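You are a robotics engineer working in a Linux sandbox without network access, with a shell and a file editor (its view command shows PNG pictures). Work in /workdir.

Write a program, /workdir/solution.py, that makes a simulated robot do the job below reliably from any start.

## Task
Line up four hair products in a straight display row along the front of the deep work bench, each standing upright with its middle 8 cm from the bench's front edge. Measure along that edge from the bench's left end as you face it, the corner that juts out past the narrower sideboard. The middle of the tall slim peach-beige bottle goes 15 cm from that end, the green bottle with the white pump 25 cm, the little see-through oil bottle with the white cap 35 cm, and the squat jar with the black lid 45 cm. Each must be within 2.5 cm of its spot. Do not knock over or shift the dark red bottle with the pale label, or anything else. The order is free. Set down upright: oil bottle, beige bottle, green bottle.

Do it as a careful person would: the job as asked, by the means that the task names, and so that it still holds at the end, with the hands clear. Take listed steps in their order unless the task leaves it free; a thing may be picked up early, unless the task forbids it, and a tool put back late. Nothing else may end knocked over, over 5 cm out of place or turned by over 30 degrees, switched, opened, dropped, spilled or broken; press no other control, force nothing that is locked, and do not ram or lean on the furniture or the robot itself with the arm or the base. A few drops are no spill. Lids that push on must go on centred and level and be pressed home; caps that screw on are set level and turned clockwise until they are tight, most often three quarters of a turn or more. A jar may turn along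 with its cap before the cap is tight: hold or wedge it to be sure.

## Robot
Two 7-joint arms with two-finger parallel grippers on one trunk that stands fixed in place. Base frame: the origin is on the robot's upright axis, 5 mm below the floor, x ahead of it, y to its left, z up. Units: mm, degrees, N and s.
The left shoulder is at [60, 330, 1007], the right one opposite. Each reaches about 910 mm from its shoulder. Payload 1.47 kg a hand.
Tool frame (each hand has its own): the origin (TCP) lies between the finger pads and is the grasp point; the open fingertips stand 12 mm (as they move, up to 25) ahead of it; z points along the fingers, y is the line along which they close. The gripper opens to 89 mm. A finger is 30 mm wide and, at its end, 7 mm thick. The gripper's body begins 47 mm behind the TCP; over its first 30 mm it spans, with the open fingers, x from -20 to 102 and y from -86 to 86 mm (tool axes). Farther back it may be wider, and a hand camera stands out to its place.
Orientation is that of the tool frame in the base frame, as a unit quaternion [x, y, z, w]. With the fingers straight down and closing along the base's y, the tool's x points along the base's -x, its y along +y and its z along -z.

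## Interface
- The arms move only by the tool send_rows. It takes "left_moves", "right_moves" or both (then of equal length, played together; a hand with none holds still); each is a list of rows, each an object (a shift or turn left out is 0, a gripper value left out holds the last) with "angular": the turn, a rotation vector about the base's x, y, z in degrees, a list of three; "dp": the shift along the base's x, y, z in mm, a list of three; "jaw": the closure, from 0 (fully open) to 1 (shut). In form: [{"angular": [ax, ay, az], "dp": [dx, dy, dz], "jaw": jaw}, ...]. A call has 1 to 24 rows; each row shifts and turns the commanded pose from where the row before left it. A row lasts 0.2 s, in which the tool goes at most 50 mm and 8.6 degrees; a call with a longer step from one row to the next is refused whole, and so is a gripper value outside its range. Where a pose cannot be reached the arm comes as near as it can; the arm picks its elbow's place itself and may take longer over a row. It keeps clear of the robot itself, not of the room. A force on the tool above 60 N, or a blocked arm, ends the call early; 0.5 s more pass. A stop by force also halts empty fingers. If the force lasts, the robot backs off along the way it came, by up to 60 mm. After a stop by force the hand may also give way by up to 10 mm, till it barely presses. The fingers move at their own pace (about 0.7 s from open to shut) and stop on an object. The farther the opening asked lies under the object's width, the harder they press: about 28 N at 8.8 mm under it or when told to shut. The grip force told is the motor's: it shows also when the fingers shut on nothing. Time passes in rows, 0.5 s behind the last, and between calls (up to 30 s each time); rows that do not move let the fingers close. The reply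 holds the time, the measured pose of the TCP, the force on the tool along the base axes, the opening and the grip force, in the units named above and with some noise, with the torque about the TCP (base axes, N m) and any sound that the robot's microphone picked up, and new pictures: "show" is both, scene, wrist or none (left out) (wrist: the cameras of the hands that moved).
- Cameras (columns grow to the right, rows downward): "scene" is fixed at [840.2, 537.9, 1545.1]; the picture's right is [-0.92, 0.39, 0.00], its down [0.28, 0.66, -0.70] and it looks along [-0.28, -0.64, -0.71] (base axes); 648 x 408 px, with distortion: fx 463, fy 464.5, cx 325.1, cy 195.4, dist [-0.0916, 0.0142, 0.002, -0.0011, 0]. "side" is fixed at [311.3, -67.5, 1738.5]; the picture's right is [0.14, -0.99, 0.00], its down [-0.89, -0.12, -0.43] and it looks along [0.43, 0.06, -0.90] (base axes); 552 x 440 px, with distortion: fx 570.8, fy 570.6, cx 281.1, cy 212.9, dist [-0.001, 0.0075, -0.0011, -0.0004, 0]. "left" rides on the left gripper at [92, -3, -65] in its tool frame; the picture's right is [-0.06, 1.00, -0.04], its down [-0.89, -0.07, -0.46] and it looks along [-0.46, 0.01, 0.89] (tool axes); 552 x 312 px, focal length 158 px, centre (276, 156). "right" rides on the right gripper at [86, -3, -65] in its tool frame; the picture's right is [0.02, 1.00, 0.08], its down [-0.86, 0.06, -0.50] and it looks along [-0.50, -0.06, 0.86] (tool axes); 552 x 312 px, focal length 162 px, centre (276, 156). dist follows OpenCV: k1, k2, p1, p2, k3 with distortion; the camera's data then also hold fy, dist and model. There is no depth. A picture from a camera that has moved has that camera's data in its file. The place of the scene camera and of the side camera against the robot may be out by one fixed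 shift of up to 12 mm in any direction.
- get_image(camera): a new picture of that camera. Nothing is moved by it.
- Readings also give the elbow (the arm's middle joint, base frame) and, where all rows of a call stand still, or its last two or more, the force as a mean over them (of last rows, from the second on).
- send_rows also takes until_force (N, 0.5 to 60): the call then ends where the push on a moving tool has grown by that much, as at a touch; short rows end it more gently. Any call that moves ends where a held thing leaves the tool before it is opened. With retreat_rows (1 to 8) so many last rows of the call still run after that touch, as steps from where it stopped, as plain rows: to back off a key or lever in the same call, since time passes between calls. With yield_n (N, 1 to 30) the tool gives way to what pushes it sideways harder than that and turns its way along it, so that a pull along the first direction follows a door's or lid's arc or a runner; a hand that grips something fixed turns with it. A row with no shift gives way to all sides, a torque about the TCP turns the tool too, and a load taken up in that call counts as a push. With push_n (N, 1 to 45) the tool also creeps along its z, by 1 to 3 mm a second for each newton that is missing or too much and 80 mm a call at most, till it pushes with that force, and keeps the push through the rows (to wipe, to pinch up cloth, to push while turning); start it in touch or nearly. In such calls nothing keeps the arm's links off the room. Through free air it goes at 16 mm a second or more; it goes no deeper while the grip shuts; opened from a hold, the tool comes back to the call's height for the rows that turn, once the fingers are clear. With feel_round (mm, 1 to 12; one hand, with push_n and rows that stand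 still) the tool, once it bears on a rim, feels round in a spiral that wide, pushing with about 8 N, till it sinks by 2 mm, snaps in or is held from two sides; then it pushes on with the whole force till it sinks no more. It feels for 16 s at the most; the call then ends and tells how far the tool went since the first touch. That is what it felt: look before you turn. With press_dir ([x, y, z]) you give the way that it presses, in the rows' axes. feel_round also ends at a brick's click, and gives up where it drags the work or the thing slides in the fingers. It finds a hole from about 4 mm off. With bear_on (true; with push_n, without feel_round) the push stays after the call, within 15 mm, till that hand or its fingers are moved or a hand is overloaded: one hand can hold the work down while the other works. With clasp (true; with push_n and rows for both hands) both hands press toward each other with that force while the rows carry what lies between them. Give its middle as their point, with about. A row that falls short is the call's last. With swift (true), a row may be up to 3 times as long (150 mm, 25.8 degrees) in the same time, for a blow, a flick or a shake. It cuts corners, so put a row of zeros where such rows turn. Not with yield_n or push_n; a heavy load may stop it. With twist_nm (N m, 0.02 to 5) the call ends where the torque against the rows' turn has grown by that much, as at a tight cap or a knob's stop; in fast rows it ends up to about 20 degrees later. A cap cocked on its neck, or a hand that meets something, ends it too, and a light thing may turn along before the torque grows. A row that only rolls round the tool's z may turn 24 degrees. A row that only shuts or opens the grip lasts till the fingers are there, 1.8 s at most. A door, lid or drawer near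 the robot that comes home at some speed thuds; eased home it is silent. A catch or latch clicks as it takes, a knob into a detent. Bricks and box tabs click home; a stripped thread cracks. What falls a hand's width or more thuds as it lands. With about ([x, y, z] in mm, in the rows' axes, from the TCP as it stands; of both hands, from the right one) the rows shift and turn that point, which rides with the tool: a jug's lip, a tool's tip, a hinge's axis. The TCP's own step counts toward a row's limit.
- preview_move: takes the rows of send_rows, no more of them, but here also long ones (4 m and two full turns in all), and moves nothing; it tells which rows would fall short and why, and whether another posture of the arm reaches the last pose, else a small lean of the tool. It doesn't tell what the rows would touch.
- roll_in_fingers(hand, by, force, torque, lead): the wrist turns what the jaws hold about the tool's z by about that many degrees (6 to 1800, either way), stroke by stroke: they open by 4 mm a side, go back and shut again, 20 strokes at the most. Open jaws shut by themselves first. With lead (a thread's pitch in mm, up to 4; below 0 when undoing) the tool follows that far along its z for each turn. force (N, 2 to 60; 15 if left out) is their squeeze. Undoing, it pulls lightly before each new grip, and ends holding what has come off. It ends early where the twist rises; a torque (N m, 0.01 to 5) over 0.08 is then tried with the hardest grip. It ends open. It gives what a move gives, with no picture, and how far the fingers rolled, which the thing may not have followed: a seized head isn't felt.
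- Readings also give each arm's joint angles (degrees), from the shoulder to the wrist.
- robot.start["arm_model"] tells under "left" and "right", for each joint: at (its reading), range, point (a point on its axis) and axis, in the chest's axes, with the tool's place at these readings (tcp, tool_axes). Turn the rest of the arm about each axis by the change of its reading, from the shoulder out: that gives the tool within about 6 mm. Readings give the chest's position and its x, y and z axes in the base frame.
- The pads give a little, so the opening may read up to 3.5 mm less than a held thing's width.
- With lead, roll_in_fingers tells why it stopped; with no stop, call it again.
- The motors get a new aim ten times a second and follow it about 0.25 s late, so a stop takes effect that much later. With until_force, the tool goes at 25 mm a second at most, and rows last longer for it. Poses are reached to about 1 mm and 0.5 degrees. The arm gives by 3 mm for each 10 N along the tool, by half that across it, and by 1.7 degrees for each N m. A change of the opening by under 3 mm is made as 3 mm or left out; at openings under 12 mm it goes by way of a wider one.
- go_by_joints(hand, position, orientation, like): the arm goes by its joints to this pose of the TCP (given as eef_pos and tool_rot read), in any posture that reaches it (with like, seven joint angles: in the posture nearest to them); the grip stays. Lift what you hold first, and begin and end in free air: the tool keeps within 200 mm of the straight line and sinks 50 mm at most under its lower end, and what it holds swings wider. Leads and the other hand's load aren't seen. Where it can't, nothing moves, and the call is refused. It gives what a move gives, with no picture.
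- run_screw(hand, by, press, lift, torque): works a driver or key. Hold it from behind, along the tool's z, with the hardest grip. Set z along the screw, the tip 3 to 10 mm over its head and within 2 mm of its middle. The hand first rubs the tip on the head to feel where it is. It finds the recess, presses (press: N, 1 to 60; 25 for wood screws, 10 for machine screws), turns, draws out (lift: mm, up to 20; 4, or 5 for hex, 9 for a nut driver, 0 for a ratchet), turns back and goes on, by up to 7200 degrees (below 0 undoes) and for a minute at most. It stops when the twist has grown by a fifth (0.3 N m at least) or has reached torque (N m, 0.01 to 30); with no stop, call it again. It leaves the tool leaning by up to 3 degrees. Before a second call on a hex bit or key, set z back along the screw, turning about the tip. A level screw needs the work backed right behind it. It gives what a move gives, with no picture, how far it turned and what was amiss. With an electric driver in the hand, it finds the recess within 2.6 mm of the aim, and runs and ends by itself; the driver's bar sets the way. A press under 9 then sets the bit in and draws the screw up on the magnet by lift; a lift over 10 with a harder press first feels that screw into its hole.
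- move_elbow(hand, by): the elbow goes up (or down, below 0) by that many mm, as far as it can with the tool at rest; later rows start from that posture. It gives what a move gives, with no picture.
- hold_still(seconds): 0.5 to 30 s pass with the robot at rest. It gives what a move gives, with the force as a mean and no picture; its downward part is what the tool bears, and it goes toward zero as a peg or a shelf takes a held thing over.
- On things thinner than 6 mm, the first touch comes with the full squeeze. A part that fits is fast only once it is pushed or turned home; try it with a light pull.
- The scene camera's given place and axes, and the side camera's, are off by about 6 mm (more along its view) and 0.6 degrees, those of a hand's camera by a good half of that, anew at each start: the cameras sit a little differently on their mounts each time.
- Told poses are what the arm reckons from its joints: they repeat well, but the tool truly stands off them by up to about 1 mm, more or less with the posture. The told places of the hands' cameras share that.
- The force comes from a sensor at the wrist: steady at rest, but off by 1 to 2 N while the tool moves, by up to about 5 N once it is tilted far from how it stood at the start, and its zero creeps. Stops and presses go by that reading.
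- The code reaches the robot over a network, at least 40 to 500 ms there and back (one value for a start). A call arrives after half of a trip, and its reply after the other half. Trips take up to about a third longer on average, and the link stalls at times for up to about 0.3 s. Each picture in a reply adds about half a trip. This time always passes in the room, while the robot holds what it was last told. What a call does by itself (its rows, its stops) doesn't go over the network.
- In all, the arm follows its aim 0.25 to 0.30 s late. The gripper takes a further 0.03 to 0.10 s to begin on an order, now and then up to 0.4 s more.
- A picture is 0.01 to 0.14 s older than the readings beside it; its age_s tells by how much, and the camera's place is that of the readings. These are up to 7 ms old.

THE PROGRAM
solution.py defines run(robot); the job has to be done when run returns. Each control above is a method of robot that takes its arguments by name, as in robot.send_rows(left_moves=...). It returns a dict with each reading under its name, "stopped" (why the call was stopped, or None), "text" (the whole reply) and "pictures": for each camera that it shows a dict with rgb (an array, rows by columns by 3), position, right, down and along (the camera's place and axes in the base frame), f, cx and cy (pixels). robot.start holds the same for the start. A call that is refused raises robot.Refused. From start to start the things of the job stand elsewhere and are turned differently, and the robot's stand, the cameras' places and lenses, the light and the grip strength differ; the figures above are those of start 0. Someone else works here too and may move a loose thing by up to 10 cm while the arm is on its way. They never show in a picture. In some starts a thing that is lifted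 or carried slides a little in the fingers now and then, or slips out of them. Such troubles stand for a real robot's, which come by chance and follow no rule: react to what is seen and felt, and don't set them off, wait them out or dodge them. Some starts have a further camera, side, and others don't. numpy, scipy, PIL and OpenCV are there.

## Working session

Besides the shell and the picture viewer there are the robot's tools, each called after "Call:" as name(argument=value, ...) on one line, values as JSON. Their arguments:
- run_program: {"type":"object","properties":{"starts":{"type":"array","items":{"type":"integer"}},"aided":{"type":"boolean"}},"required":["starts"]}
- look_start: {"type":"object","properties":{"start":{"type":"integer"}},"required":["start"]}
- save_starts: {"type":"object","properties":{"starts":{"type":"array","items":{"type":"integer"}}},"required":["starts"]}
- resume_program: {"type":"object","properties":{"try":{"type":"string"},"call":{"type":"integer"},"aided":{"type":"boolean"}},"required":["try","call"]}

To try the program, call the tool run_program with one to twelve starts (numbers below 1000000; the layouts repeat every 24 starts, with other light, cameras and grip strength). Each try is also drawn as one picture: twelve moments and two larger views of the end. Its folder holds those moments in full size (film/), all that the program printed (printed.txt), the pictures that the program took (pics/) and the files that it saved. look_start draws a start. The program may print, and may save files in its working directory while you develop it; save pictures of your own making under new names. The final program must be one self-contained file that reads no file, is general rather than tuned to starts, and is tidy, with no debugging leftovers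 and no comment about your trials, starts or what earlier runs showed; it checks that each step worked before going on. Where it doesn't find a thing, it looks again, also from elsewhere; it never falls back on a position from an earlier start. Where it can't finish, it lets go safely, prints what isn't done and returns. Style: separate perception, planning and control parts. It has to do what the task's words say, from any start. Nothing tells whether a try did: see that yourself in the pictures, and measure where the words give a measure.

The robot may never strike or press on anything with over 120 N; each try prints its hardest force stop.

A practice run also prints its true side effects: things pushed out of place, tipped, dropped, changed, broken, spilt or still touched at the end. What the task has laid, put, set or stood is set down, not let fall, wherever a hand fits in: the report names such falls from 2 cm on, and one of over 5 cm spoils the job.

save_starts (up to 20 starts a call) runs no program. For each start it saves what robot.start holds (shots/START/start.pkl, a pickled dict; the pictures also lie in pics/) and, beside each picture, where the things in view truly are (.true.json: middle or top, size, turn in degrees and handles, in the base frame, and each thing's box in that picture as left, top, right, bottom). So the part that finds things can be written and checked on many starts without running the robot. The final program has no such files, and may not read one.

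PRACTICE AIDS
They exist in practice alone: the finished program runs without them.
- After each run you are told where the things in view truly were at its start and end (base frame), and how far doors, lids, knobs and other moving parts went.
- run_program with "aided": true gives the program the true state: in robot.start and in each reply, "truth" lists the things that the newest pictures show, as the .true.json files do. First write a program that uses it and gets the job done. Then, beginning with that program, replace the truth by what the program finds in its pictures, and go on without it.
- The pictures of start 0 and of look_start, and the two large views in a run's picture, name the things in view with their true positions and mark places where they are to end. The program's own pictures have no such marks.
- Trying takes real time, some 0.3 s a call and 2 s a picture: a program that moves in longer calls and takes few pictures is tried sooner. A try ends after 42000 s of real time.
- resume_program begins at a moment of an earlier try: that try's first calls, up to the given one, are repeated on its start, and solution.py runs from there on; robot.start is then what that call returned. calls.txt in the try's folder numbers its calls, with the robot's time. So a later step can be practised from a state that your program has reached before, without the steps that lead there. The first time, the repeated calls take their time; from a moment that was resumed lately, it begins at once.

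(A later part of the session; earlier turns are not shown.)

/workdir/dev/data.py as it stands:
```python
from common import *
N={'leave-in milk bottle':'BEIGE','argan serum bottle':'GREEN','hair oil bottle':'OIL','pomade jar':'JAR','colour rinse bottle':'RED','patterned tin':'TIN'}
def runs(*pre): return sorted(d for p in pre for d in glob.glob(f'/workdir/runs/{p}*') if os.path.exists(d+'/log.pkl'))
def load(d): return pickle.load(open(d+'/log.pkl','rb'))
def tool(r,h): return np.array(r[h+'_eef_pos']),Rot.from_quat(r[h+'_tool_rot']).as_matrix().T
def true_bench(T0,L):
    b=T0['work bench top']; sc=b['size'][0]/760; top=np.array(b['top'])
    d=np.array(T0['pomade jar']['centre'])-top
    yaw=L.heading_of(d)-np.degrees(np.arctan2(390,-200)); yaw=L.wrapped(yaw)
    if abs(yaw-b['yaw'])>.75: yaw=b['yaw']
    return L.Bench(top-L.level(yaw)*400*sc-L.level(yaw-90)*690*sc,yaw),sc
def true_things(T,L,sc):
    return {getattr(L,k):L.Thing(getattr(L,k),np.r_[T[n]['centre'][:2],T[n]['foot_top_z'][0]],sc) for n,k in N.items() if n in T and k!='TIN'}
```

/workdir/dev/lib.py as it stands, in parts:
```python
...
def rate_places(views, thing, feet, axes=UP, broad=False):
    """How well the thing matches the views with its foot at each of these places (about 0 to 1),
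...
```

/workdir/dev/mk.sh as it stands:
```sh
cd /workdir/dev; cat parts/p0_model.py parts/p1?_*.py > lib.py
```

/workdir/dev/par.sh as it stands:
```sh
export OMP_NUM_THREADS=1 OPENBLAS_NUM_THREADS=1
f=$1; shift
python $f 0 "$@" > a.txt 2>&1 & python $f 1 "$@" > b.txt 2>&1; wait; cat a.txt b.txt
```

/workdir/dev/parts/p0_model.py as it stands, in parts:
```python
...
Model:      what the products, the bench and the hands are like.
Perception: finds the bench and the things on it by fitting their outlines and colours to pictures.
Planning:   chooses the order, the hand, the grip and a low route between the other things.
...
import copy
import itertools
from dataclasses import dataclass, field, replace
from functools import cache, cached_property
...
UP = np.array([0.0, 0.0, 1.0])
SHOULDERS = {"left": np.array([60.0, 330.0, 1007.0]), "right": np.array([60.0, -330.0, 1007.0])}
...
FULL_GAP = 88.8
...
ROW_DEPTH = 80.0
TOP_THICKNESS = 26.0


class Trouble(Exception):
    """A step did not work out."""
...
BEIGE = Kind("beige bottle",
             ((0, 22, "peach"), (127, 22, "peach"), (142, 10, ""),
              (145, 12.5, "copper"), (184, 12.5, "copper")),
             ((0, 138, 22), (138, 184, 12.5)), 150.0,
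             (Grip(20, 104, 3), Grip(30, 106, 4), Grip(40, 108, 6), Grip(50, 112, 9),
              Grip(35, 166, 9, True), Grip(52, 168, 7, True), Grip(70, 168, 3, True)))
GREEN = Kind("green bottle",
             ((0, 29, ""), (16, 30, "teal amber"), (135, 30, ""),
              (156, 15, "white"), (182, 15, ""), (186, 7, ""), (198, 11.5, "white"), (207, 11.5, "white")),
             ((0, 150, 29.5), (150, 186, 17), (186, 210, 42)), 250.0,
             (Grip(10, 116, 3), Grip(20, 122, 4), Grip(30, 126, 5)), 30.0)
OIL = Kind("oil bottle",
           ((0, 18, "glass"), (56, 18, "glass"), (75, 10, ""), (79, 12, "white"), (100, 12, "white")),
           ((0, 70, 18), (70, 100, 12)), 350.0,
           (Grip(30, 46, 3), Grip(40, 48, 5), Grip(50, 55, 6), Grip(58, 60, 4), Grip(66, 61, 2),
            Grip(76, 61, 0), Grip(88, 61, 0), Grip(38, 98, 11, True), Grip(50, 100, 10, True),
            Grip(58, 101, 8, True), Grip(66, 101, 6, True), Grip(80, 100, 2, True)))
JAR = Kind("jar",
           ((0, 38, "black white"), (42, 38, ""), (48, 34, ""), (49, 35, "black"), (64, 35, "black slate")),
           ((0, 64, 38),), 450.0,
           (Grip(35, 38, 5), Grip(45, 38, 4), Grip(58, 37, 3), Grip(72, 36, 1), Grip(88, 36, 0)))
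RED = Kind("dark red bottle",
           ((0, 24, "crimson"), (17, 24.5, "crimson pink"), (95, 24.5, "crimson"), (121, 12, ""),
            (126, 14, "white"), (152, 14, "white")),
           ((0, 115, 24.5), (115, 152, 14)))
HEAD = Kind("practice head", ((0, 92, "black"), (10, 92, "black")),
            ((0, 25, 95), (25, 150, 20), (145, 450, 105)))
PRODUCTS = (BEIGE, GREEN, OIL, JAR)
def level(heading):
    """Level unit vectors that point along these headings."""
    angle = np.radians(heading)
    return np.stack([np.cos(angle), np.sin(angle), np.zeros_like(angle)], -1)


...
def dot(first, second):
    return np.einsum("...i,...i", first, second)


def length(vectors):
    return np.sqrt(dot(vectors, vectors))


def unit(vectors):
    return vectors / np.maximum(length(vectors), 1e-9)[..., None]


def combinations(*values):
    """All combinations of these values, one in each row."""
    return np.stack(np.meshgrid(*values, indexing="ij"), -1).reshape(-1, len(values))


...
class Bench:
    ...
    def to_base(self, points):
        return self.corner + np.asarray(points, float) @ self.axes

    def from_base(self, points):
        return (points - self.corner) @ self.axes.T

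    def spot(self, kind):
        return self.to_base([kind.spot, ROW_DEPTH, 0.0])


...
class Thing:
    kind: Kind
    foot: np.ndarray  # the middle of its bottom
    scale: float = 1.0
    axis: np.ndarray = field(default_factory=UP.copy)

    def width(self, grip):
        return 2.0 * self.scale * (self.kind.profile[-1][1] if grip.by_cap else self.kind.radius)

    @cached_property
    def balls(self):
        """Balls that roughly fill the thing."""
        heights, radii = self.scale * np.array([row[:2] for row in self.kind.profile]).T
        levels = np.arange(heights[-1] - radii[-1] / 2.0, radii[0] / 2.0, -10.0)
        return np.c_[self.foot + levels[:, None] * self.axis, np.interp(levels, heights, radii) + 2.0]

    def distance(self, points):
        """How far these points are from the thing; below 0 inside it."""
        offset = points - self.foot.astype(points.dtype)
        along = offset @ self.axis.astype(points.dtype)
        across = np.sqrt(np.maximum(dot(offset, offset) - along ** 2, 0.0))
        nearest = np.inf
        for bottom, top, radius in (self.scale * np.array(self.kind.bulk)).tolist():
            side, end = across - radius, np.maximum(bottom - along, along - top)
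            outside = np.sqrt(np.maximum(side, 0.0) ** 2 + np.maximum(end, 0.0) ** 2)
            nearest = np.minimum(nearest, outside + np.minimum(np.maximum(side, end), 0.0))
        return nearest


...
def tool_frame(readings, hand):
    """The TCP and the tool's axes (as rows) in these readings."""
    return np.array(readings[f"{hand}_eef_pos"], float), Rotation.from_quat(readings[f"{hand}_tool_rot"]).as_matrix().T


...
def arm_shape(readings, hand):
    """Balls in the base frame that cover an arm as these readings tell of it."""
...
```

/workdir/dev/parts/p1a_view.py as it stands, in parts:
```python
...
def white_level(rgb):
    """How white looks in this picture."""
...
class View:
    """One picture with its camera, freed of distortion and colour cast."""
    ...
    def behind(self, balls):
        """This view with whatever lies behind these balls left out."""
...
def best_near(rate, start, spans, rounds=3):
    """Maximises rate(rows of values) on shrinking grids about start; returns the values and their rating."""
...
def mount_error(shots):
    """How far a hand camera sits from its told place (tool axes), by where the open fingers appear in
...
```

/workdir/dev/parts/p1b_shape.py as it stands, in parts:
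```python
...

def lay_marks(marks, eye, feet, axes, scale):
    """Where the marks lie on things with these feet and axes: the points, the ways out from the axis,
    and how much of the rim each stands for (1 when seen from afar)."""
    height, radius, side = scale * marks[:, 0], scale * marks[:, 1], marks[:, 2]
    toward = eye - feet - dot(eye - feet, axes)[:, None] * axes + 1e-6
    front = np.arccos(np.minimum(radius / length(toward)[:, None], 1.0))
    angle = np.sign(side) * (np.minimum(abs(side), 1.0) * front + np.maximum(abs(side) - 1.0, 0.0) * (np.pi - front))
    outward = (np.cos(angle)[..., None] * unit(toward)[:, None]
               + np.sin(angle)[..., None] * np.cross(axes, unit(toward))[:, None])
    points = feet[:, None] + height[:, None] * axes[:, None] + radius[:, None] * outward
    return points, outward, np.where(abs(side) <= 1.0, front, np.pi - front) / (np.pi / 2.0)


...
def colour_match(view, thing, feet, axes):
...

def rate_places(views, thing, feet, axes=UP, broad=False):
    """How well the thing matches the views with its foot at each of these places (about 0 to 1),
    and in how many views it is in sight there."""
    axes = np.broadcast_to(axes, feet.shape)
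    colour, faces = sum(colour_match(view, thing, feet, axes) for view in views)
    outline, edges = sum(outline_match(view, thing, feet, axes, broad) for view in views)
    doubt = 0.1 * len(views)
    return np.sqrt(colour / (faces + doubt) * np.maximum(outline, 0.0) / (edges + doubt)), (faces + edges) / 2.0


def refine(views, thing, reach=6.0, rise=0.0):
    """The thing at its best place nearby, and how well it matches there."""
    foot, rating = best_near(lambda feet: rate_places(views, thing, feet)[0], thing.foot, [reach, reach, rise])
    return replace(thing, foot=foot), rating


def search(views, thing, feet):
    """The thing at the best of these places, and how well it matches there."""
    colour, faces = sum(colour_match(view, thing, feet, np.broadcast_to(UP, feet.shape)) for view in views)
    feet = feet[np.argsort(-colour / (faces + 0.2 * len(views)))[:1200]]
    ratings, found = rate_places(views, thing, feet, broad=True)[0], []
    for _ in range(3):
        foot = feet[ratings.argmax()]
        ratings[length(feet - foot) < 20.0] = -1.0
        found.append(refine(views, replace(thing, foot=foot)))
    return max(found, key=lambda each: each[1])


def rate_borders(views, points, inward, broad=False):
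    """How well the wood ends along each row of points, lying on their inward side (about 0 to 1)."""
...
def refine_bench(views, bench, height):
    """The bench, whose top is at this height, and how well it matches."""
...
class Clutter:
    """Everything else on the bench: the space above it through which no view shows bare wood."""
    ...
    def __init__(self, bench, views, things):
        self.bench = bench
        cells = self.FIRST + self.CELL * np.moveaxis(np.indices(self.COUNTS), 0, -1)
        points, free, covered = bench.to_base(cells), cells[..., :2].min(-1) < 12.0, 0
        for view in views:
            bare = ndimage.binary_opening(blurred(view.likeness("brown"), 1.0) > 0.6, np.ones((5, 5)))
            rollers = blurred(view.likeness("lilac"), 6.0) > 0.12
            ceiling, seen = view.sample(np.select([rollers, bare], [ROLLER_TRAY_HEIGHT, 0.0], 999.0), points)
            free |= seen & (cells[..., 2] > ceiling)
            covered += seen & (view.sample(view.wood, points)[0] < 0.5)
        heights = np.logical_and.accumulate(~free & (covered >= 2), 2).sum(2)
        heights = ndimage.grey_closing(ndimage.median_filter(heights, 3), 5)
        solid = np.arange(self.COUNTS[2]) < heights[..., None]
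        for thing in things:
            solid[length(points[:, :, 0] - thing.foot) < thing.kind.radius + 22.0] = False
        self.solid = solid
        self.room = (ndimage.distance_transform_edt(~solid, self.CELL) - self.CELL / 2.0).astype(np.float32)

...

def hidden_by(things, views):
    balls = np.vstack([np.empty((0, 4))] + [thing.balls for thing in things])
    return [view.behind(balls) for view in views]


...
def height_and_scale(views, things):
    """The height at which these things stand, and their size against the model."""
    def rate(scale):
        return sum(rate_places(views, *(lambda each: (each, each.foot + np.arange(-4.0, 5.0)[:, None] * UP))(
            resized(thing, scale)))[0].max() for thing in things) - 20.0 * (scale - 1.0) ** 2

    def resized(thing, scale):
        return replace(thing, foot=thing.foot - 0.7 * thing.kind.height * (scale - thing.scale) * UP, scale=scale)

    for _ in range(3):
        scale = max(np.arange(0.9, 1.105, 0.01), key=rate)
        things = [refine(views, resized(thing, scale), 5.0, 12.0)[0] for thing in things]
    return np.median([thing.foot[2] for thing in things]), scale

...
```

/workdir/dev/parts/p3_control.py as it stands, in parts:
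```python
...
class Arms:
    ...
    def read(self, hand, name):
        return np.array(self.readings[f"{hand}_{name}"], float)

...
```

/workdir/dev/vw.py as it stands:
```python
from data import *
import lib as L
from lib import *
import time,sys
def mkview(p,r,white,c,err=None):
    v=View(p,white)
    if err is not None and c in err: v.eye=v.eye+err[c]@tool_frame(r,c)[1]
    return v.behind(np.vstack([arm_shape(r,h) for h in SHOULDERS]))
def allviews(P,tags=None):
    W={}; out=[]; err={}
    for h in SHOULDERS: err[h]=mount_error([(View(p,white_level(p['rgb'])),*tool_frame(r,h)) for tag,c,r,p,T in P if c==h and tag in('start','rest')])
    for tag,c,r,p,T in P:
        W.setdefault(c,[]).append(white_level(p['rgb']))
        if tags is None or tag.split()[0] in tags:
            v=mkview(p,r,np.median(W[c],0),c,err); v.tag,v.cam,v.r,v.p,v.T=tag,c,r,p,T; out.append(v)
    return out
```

```bash
cd /workdir/dev; cat > t13.py <<'E'
from vw import *
def slipped(view,thing,tcp,across):
    def placed(slips):
        turns=Rotation.from_rotvec(slips[:,1:]*across,degrees=True); axes=turns.apply(thing.axis)
        return tcp+turns.apply(thing.foot-tcp)-slips[:,:1]*axes,axes
    slips=combinations(np.arange(-6.,30.,1.),np.arange(-24.,24.1,1.))
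    r=rate_places([view],thing,*placed(slips),broad=True)[0]
    return slips[r.argmax()],r.max()
for d in runs('009','010')[int(sys.argv[1])::2]:
    P,C=load(d); tb,sc=true_bench(P[0][4],L); V=[v for v in allviews(P,('at','held')) if v.cam in SHOULDERS]; o=d[-3:]
    for a,h in zip(V,V[1:]):
        if a.tag[:2]!='at' or h.tag[:2]!='he': continue
        k=[k for k in PRODUCTS if k.name in a.tag][0]; t=true_things(a.T,L,sc)[k]; t2=true_things(h.T,L,sc)[k]
        f,r=best_near(lambda feet: rate_places([a],t,feet,broad=True)[0],t.foot+[1,-1,2],[5,5,6])
        p0,A0=tool_frame(a.r,a.cam); p1,A1=tool_frame(h.r,h.cam); loc=(f-p0)@A0.T; loc[1]=0
        e=replace(t,foot=p1+loc@A1,axis=UP@A0.T@A1); s,r2=slipped(h,e,p1,A1[1])
        n=[n for n in N if getattr(L,N[n],None) is k][0]
        o+=f' | {k.name[:3]} {r:.2f} {r2:.2f} {s[0]:.0f}/{(p1-p0)[2]-(t2.foot-t.foot)[2]:.0f} {s[1]:.0f}/{h.T[n]["tilt"]}'
    print(o)
E
bash par.sh t13.py
```

```text
107 | bei 0.84 0.87 0/1 -1/0 | oil 0.59 0.61 0/0 5/0 | jar 0.65 0.64 -4/0 -18/0 | gre 0.78 0.63 0/-0 -1/1
t97 | bei 0.95 0.94 -1/-0 0/0 | jar 0.83 0.79 1/0 5/0 | oil 0.73 0.75 5/-0 0/0 | gre 0.58 0.57 1/-0 0/0
101 | bei 0.76 0.86 7/0 -5/0 | jar 0.80 0.75 1/0 6/1 | oil 1.03 1.03 0/0 0/0 | gre 0.68 0.51 -1/0 -7/1
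103 | bei 0.96 0.85 2/0 0/0 | jar 0.82 0.82 2/1 1/0 | gre 0.82 0.83 0/0 -1/0 | oil 0.77 0.56 5/0 -20/1
105 | bei 0.90 0.93 -1/-0 0/0 | jar 0.67 0.70 0/2 -19/1 | oil 0.66 0.60 2/-0 -1/1 | gre 0.70 0.55 1/1 -1/0
108 | gre 0.82 0.82 1/2 1/1 | bei 0.94 0.90 -1/0 0/0 | jar 0.66 0.59 0/0 0/0 | oil 0.92 0.83 2/0 1/0
t98 | bei 0.95 0.93 0/1 0/0 | jar 0.75 0.78 0/1 -3/0 | oil 0.77 0.61 17/1 -5/0 | gre 0.73 0.29 1/13 24/2
t96 | bei 0.99 0.92 17/17 -1/0 | jar 0.71 0.74 6/0 20/0 | oil 0.98 1.04 1/-1 1/0 | gre 0.81 0.61 4/0 5/0
100 | jar 0.85 0.83 0/-0 -1/0 | gre 0.88 0.72 9/0 8/0 | bei 0.92 0.95 0/0 0/1 | oil 0.86 0.75 -3/-0 1/0
102 | jar 0.86 0.85 1/0 2/0 | bei 0.76 0.69 1/0 0/0 | oil 0.87 1.00 1/-0 1/0 | gre 0.74 0.69 1/0 -1/0
104 | bei 0.74 0.67 14/17 -1/0 | jar 0.85 0.95 13/14 -20/0 | oil 0.85 0.89 -1/-0 0/0 | gre 0.90 0.83 1/1 0/1
106 | bei 0.96 0.88 0/1 0/0 | jar 0.71 0.79 1/1 -8/0 | gre 0.30 0.69 19/11 -2/1
109 | bei 0.74 0.81 7/1 -9/0 | jar 0.63 0.60 1/0 0/0 | oil 0.66 0.67 -4/0 5/0 | gre 0.42 0.48 1/0 0/0
t99 | bei 0.71 0.62 5/0 -3/1 | jar 0.72 0.81 0/-1 5/0 | gre 0.72 0.65 0/0 -1/1
```

```bash
cd /workdir/dev; cat > t14.py <<'E'
from data import *
import sys
K={'beige':'leave-in milk bottle','green':'argan serum bottle','oil':'hair oil bottle','jar':'pomade jar'}
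for d in runs(*sys.argv[1:]):
    P,C=load(d); o=d[-3:]
    for i,(tag,name,stop,r,T,_) in enumerate(C):
        if tag.startswith('close'):
            k=tag.split()[1]; h=max(('left','right'),key=lambda h:r[h+'_gripper_force']); f0=C[i-1][3][h+'_force'][2]; z0=r[h+'_eef_pos'][2]-T[K[k]]['centre'][2]; o+=f' | {k[:3]}'
        if tag.startswith('carry'):
            s=r[h+'_eef_pos'][2]-T[K[k]]['centre'][2]-z0; o+=f" {r[h+'_force'][2]-f0:.1f}"+(f'({s:.0f})' if s>3 else '')
    print(o)
E
python t14.py 009 010
```

```text
107 | bei -1.9 -2.3 -2.0 -1.9 | oil -0.6 -0.5 0.0 -0.4 | jar -2.8 -2.7 -3.0 -2.8 | gre -1.8 -1.7 -1.8 -1.8
t96 | bei 1.0(16) 3.2(16) 4.1(17) 5.3(16) | jar -2.2 -2.3 -2.4 -1.9 | oil -0.8 -0.6 -0.3 -0.8 | gre -3.1 -3.1 -3.1 -3.0
t97 | bei -1.7 -2.0 -2.0 -1.8 | jar -2.3 -2.2 -2.0 -2.0 | oil -0.7 -0.8 -0.8 -0.5 | gre -2.2 -2.6 -2.5 -2.2
100 | jar -1.6 -1.7 -1.9 -2.1 | gre -3.8 -3.6 -3.8 -4.0 | bei -1.9 -1.7 -1.6 -1.8 | oil -0.8 -1.0 -1.0 -1.0
101 | bei -2.4 -2.2 -2.2 -2.3 | jar -2.3 -2.5 -2.6 -2.5 | oil 0.0 -0.1 -0.5 -0.5 | gre -1.3 -1.3 -1.6 -1.6
102 | jar -4.5 -4.6 -4.3 -4.7 | bei -1.5 -1.9 -1.6 -2.0 | oil -0.5 -0.6 0.0 -0.1 | gre -3.5 -4.1 -3.7 -3.8
103 | bei -2.4 -2.3 -2.2 -2.3 | jar -1.5 -1.6 -1.9 -1.8 | gre -3.9 -3.9 -4.3 -4.4 | oil -1.0 -0.9 -0.8 -1.1
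104 | bei 0.3(16) 2.3(17) 3.7(17) 6.1(16) | jar 0.0(14) -1.9(14) -2.0(13) -1.8(14) | oil -0.5 -0.6 -0.6 -1.0 | gre -3.2 -3.4 -2.7 -2.9
105 | bei -2.2 -2.1 -2.3 -2.2 | jar -2.3 -2.9 -2.7 -2.3 | oil -0.7 -1.0 -0.8 -0.8 | gre -3.3 -3.5 -3.5 -3.4
106 | bei -1.8 -1.9 -1.9 -2.0 | jar -1.7 -1.7 -1.7 -1.6 | gre 1.2(10) -3.5(10) -3.4(11) 0.2(10)
108 | gre -5.7 -5.7 -5.6 -5.3 | bei -2.2 -2.1 -2.0 -2.0 | jar -1.3 -1.2 -1.3 -1.1 | oil -1.0 -0.5 -0.8 -0.6
109 | bei -2.4 -2.4 -2.4 -2.3 | jar -2.9 -3.1 -2.9 -2.9 | oil -0.7 -0.5 -0.6 -0.7 | gre -4.3 -4.5 -4.4 -4.5
t98 | bei -1.7 -2.1 -1.9 -2.4 | jar -2.0 -2.2 -1.5 -1.4 | oil -0.3 -0.4 -0.5 -0.5 | gre -2.4 2.4(12) 0.9(12) -2.6(12)
t99 | bei -2.2 -2.2 -2.2 -2.2 | jar -2.1 -2.4 -2.4 -2.4 | gre -1.8 -1.7 -1.6 -1.7
```

```bash
cd /workdir/dev; python - <<'E'
s=open('parts/p1b_shape.py').read()
i=s.index('def hidden_by(')
s=s[:i]
s=s.replace('        self.solid = solid\n','')
s=s.replace('''def refine(views, thing, reach=6.0, rise=0.0):
    """The thing at its best place nearby, and how well it matches there."""
    foot, rating = best_near(lambda feet: rate_places(views, thing, feet)[0], thing.foot, [reach, reach, rise])
    return replace(thing, foot=foot), rating
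''','''class Match(NamedTuple):
    thing: Thing
    rating: float
    in_sight: float


def refine(views, thing, reach=6.0, rise=0.0, broad=False):
    """The best match for the thing near its place."""
    foot, rating = best_near(lambda feet: rate_places(views, thing, feet, broad)[0], thing.foot, [reach, reach, rise])
    return Match(replace(thing, foot=foot), rating, rate_places(views, thing, foot[None])[1][0])
''')
s=s.replace('''    """The thing at the best of these places, and how well it matches there."""
    colour, faces = sum(colour_match(view, thing, feet, np.broadcast_to(UP, feet.shape)) for view in views)
    feet = feet[np.argsort(-colour / (faces + 0.2 * len(views)))[:1200]]''','''    """The best match for the thing among these places."""
    colour, faces = sum(colour_match(view, thing, feet) for view in views)
    feet = feet[np.argsort(-colour / (faces + 0.2 * len(views)))[:200 + len(feet) // 8]]''').replace('key=lambda each: each[1])\n\n\ndef rate_borders','key=lambda match: match.rating)\n\n\ndef rate_borders')
# things are always upright
s=s.replace('''def lay_marks(marks, eye, feet, axes, scale):
    """Where the marks lie on things with these feet and axes: the points, the ways out from the axis,''','''def lay_marks(marks, eye, feet, scale):
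    """Where the marks lie on things with these feet: the points, the ways out from the axis,''')
s=s.replace('toward = eye - feet - dot(eye - feet, axes)[:, None] * axes + 1e-6','toward = flat(eye - feet + 1e-6)')
s=s.replace('np.cross(axes, unit(toward))','np.cross(UP, unit(toward))').replace('axes[:, None]','UP').replace('feet, axes, ','feet, ').replace('feet, axes)','feet)').replace('feet, axes=UP, ','feet, ').replace('    axes = np.broadcast_to(axes, feet.shape)\n','')
open('parts/p1b_shape.py','w').write(s)
s=open('parts/p0_model.py').read()
s=s.replace('    axis: np.ndarray = field(default_factory=UP.copy)\n','').replace('dataclass, field, replace','dataclass, replace').replace('* self.axis,','* UP,')
s=s.replace('''        along = offset @ self.axis.astype(points.dtype)
        across = np.sqrt(np.maximum(dot(offset, offset) - along ** 2, 0.0))
        nearest = np.inf
''','''        along, across, nearest = offset[..., 2], np.sqrt(offset[..., 0] ** 2 + offset[..., 1] ** 2), np.inf
''')
s=s.replace('def combinations(','''def flat(vectors):
    return vectors * (1.0 - UP)


def combinations(''').replace('TOP_THICKNESS = 26.0','TOP_THICKNESS = 26.0\nROLLER_TRAY_HEIGHT = 56.0')
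open('parts/p0_model.py','w').write(s)
E
cat > parts/p1c_scene.py <<'E'
def hidden_by(things, views):
    balls = np.vstack([np.empty((0, 4))] + [thing.balls for thing in things])
    return [view.behind(balls) for view in views]


def height_and_scale(views, things):
    """The height at which these things stand, and their size against the model."""
    def resized(scale):
        return [replace(thing, foot=thing.foot - 0.7 * thing.kind.height * (scale - thing.scale) * UP, scale=scale)
                for thing in things]

    def rate(scale):
        rises = np.arange(-4.0, 5.0)[:, None] * UP
        return (sum(rate_places(views, thing, thing.foot + rises)[0].max() for thing in resized(scale))
                - 20.0 * (scale - 1.0) ** 2)

    for _ in range(3):
        best = max(np.arange(0.9, 1.105, 0.01), key=rate)
        things = [refine(views, thing, 5.0, 12.0).thing for thing in resized(best)]
    return np.median([thing.foot[2] for thing in things]), best


class Scene:
    """What is known of the bench and of the things on it."""
    FOUND, SURE, GONE = 0.43, 0.52, 0.3  # ratings

    def __init__(self, bench):
        self.bench, self.measured, self.scale = bench, False, 1.0
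        self.things, self.clutter = {}, None

    def others(self, kind):
        return [thing for thing in self.things.values() if thing.kind is not kind]

    def misplaced(self, tolerance):
        return [thing for thing in self.things.values()
                if thing.kind in PRODUCTS and length(thing.foot - self.bench.spot(thing.kind)) > tolerance]

    def _free_places(self, kind):
        far = (1000, 560) if kind is HEAD else (900, 420)
        feet = self.bench.to_base(combinations(np.arange(10, far[0], 8), np.arange(10, far[1], 8), [0]))
        for other in self.others(kind):
            feet = feet[other.distance(feet) > kind.radius - 10.0]
        return feet

    def _find_things(self, views):
        self.things = {}
        for kind in (BEIGE, RED, GREEN, HEAD, OIL, JAR):
            match = search(views, Thing(kind, None, self.scale), self._free_places(kind))
            if match.rating > self.FOUND:
                self.things[kind], views = match.thing, hidden_by([match.thing], views)

    def _measure_bench(self, close, distant):
        self._find_things(close)
        bottles = [thing for thing in self.things.values() if thing.kind not in (JAR, HEAD)]
        if len(bottles) < 2:
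            raise Trouble("the bottles were not found")
        height, self.scale = height_and_scale(close + distant, bottles)
        bench, rating = refine_bench(hidden_by(bottles, close), self.bench, height)
        if rating < BENCH_FOUND:
            raise Trouble("the bench's corner was not found")
        self.bench, self.measured = bench, True

    def survey(self, close, distant):
        """Finds everything anew in views from close above, helped by more distant ones."""
        if not self.measured:
            self._measure_bench(close, distant)
        self._find_things(close)
        self.clutter = Clutter(self.bench, hidden_by(self.things.values(), close + distant), self.things.values())

    def recheck(self, view, skip=None):
        """The kinds that this view shows to have left their places; they are followed where it shows them."""
        moved = []
        for thing in [thing for thing in self.others(skip) if thing.kind is not HEAD]:
            views, feet = hidden_by(self.others(thing.kind), [view]), self._free_places(thing.kind)
            here, best = refine(views, thing), search(views, thing, feet[length(feet - thing.foot) < 130.0])
            if (best.rating > max(self.SURE, here.rating + 0.15) and best.in_sight > 0.6
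                    and length(best.thing.foot - thing.foot) > 16.0):
                self.things[thing.kind] = best.thing
                moved.append(thing.kind)
            elif here.in_sight > 0.7 and here.rating < self.GONE:
                moved.append(thing.kind)
        return moved


class Cameras:
    """Takes pictures and learns how each camera shows white and how it sits on its mount."""

    def __init__(self, robot):
        self.robot, self.whites, self.shots, self.errors = robot, defaultdict(list), defaultdict(list), {}

    def view(self, name, picture, readings):
        self.whites[name].append(white_level(picture["rgb"]))
        plain = View(picture, np.median(self.whites[name], 0))
        view = plain.behind(np.vstack([arm_shape(readings, hand) for hand in SHOULDERS]))
        if name in SHOULDERS:
            tcp, axes = tool_frame(readings, name)
            if readings[f"{name}_finger_gap"] > FULL_GAP - 1.0 and len(self.shots[name]) < 4:
                self.shots[name].append((plain, tcp, axes))
                self.errors[name] = mount_error(self.shots[name])
            view.eye = view.eye + self.errors.get(name, np.zeros(3)) @ axes
        return view

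    def look(self, name, readings):
        return self.view(name, self.robot.get_image(camera=name)["pictures"][name], readings)


BENCH_FOUND = 0.22
E
sh mk.sh; cat > t10.py <<'E'
from vw import *
import collections
rng=np.random.default_rng(0); ST=collections.defaultdict(list)
for d in runs(*sys.argv[2:])[int(sys.argv[1])::2]:
    P,C=load(d); tb,sc=true_bench(P[0][4],L); cam=Cameras(None)
    for tag,c,r,p,T in P:
        v=cam.view(c,p,r); w=tag.split()[0]
        if w not in('over','near','at','held','left','end') or c not in SHOULDERS: continue
        TT={k:replace(t,foot=t.foot+rng.normal(0,2,3)) for k,t in true_things(T,L,sc).items() if abs(t.foot[2]-tb.corner[2])<22}
        if any(T[n]['tilt']>5 for n in N if n in T): continue
        tgt=([k for k in PRODUCTS if k.name in tag]+[None])[0]; skip=tgt if w in('at','held') else None
        s=Scene(tb); s.things=dict(TT); t0=time.time(); m=s.recheck(v,skip); ST['time'].append(time.time()-t0)
        if m: print('false',d[-3:],tag,[(k.name,length(s.things[k].foot-TT[k].foot).round()) for k in m])
        for k in {tgt or RED,list(TT)[rng.integers(len(TT))]}-{skip}:
            t=TT[k]; t1=replace(t,foot=t.foot+rng.uniform(25,100)*level(rng.uniform(0,360)))
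            if tb.from_base(t1.foot)[:2].min()<25 or min(o.distance(t1.foot+UP*10) for o in TT.values() if o is not t)<k.radius: continue
            s.things={**TT,k:t1}; m=s.recheck(v,skip); ST[w,k is tgt].append((k in m,length(s.things[k].foot-t.foot)<15))
for k,x in ST.items(): print(k,len(x),np.mean(x,0).round(2).tolist())
E
bash par.sh t10.py 009 010
```

```text
Traceback (most recent call last):
  File "/workdir/dev/t10.py", line 5, in <module>
    P,C=load(d); tb,sc=true_bench(P[0][4],L); cam=Cameras(None)
                                                  ~~~~~~~^^^^^^
  File "/workdir/dev/lib.py", line 626, in __init__
    self.robot, self.whites, self.shots, self.errors = robot, defaultdict(list), defaultdict(list), {}
                                                              ^^^^^^^^^^^
NameError: name 'defaultdict' is not defined
Traceback (most recent call last):
  File "/workdir/dev/t10.py", line 5, in <module>
    P,C=load(d); tb,sc=true_bench(P[0][4],L); cam=Cameras(None)
                                                  ~~~~~~~^^^^^^
  File "/workdir/dev/lib.py", line 626, in __init__
    self.robot, self.whites, self.shots, self.errors = robot, defaultdict(list), defaultdict(list), {}
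                                                              ^^^^^^^^^^^
NameError: name 'defaultdict' is not defined
```

```bash
cd /workdir/dev; sed -i 's/^import itertools/import itertools\nfrom collections import defaultdict/' parts/p0_model.py; sh mk.sh; bash par.sh t10.py 009 010
```

```text
time 148 0.2
('over', True) 24 [1.0, 0.96]
('over', False) 15 [0.53, 0.53]
('near', True) 25 [1.0, 1.0]
('at', False) 20 [0.35, 0.3]
('held', False) 17 [0.18, 0.18]
('left', True) 18 [1.0, 1.0]
('near', False) 19 [0.26, 0.21]
('left', False) 17 [0.53, 0.53]
('end', False) 14 [1.0, 1.0]
time 141 0.2
('over', True) 21 [1.0, 1.0]
('near', True) 22 [1.0, 1.0]
('at', False) 21 [0.19, 0.14]
('held', False) 10 [0.4, 0.4]
('left', True) 23 [1.0, 1.0]
('near', False) 12 [0.5, 0.5]
('left', False) 9 [0.56, 0.56]
('over', False) 14 [0.71, 0.64]
('end', False) 14 [1.0, 1.0]
```

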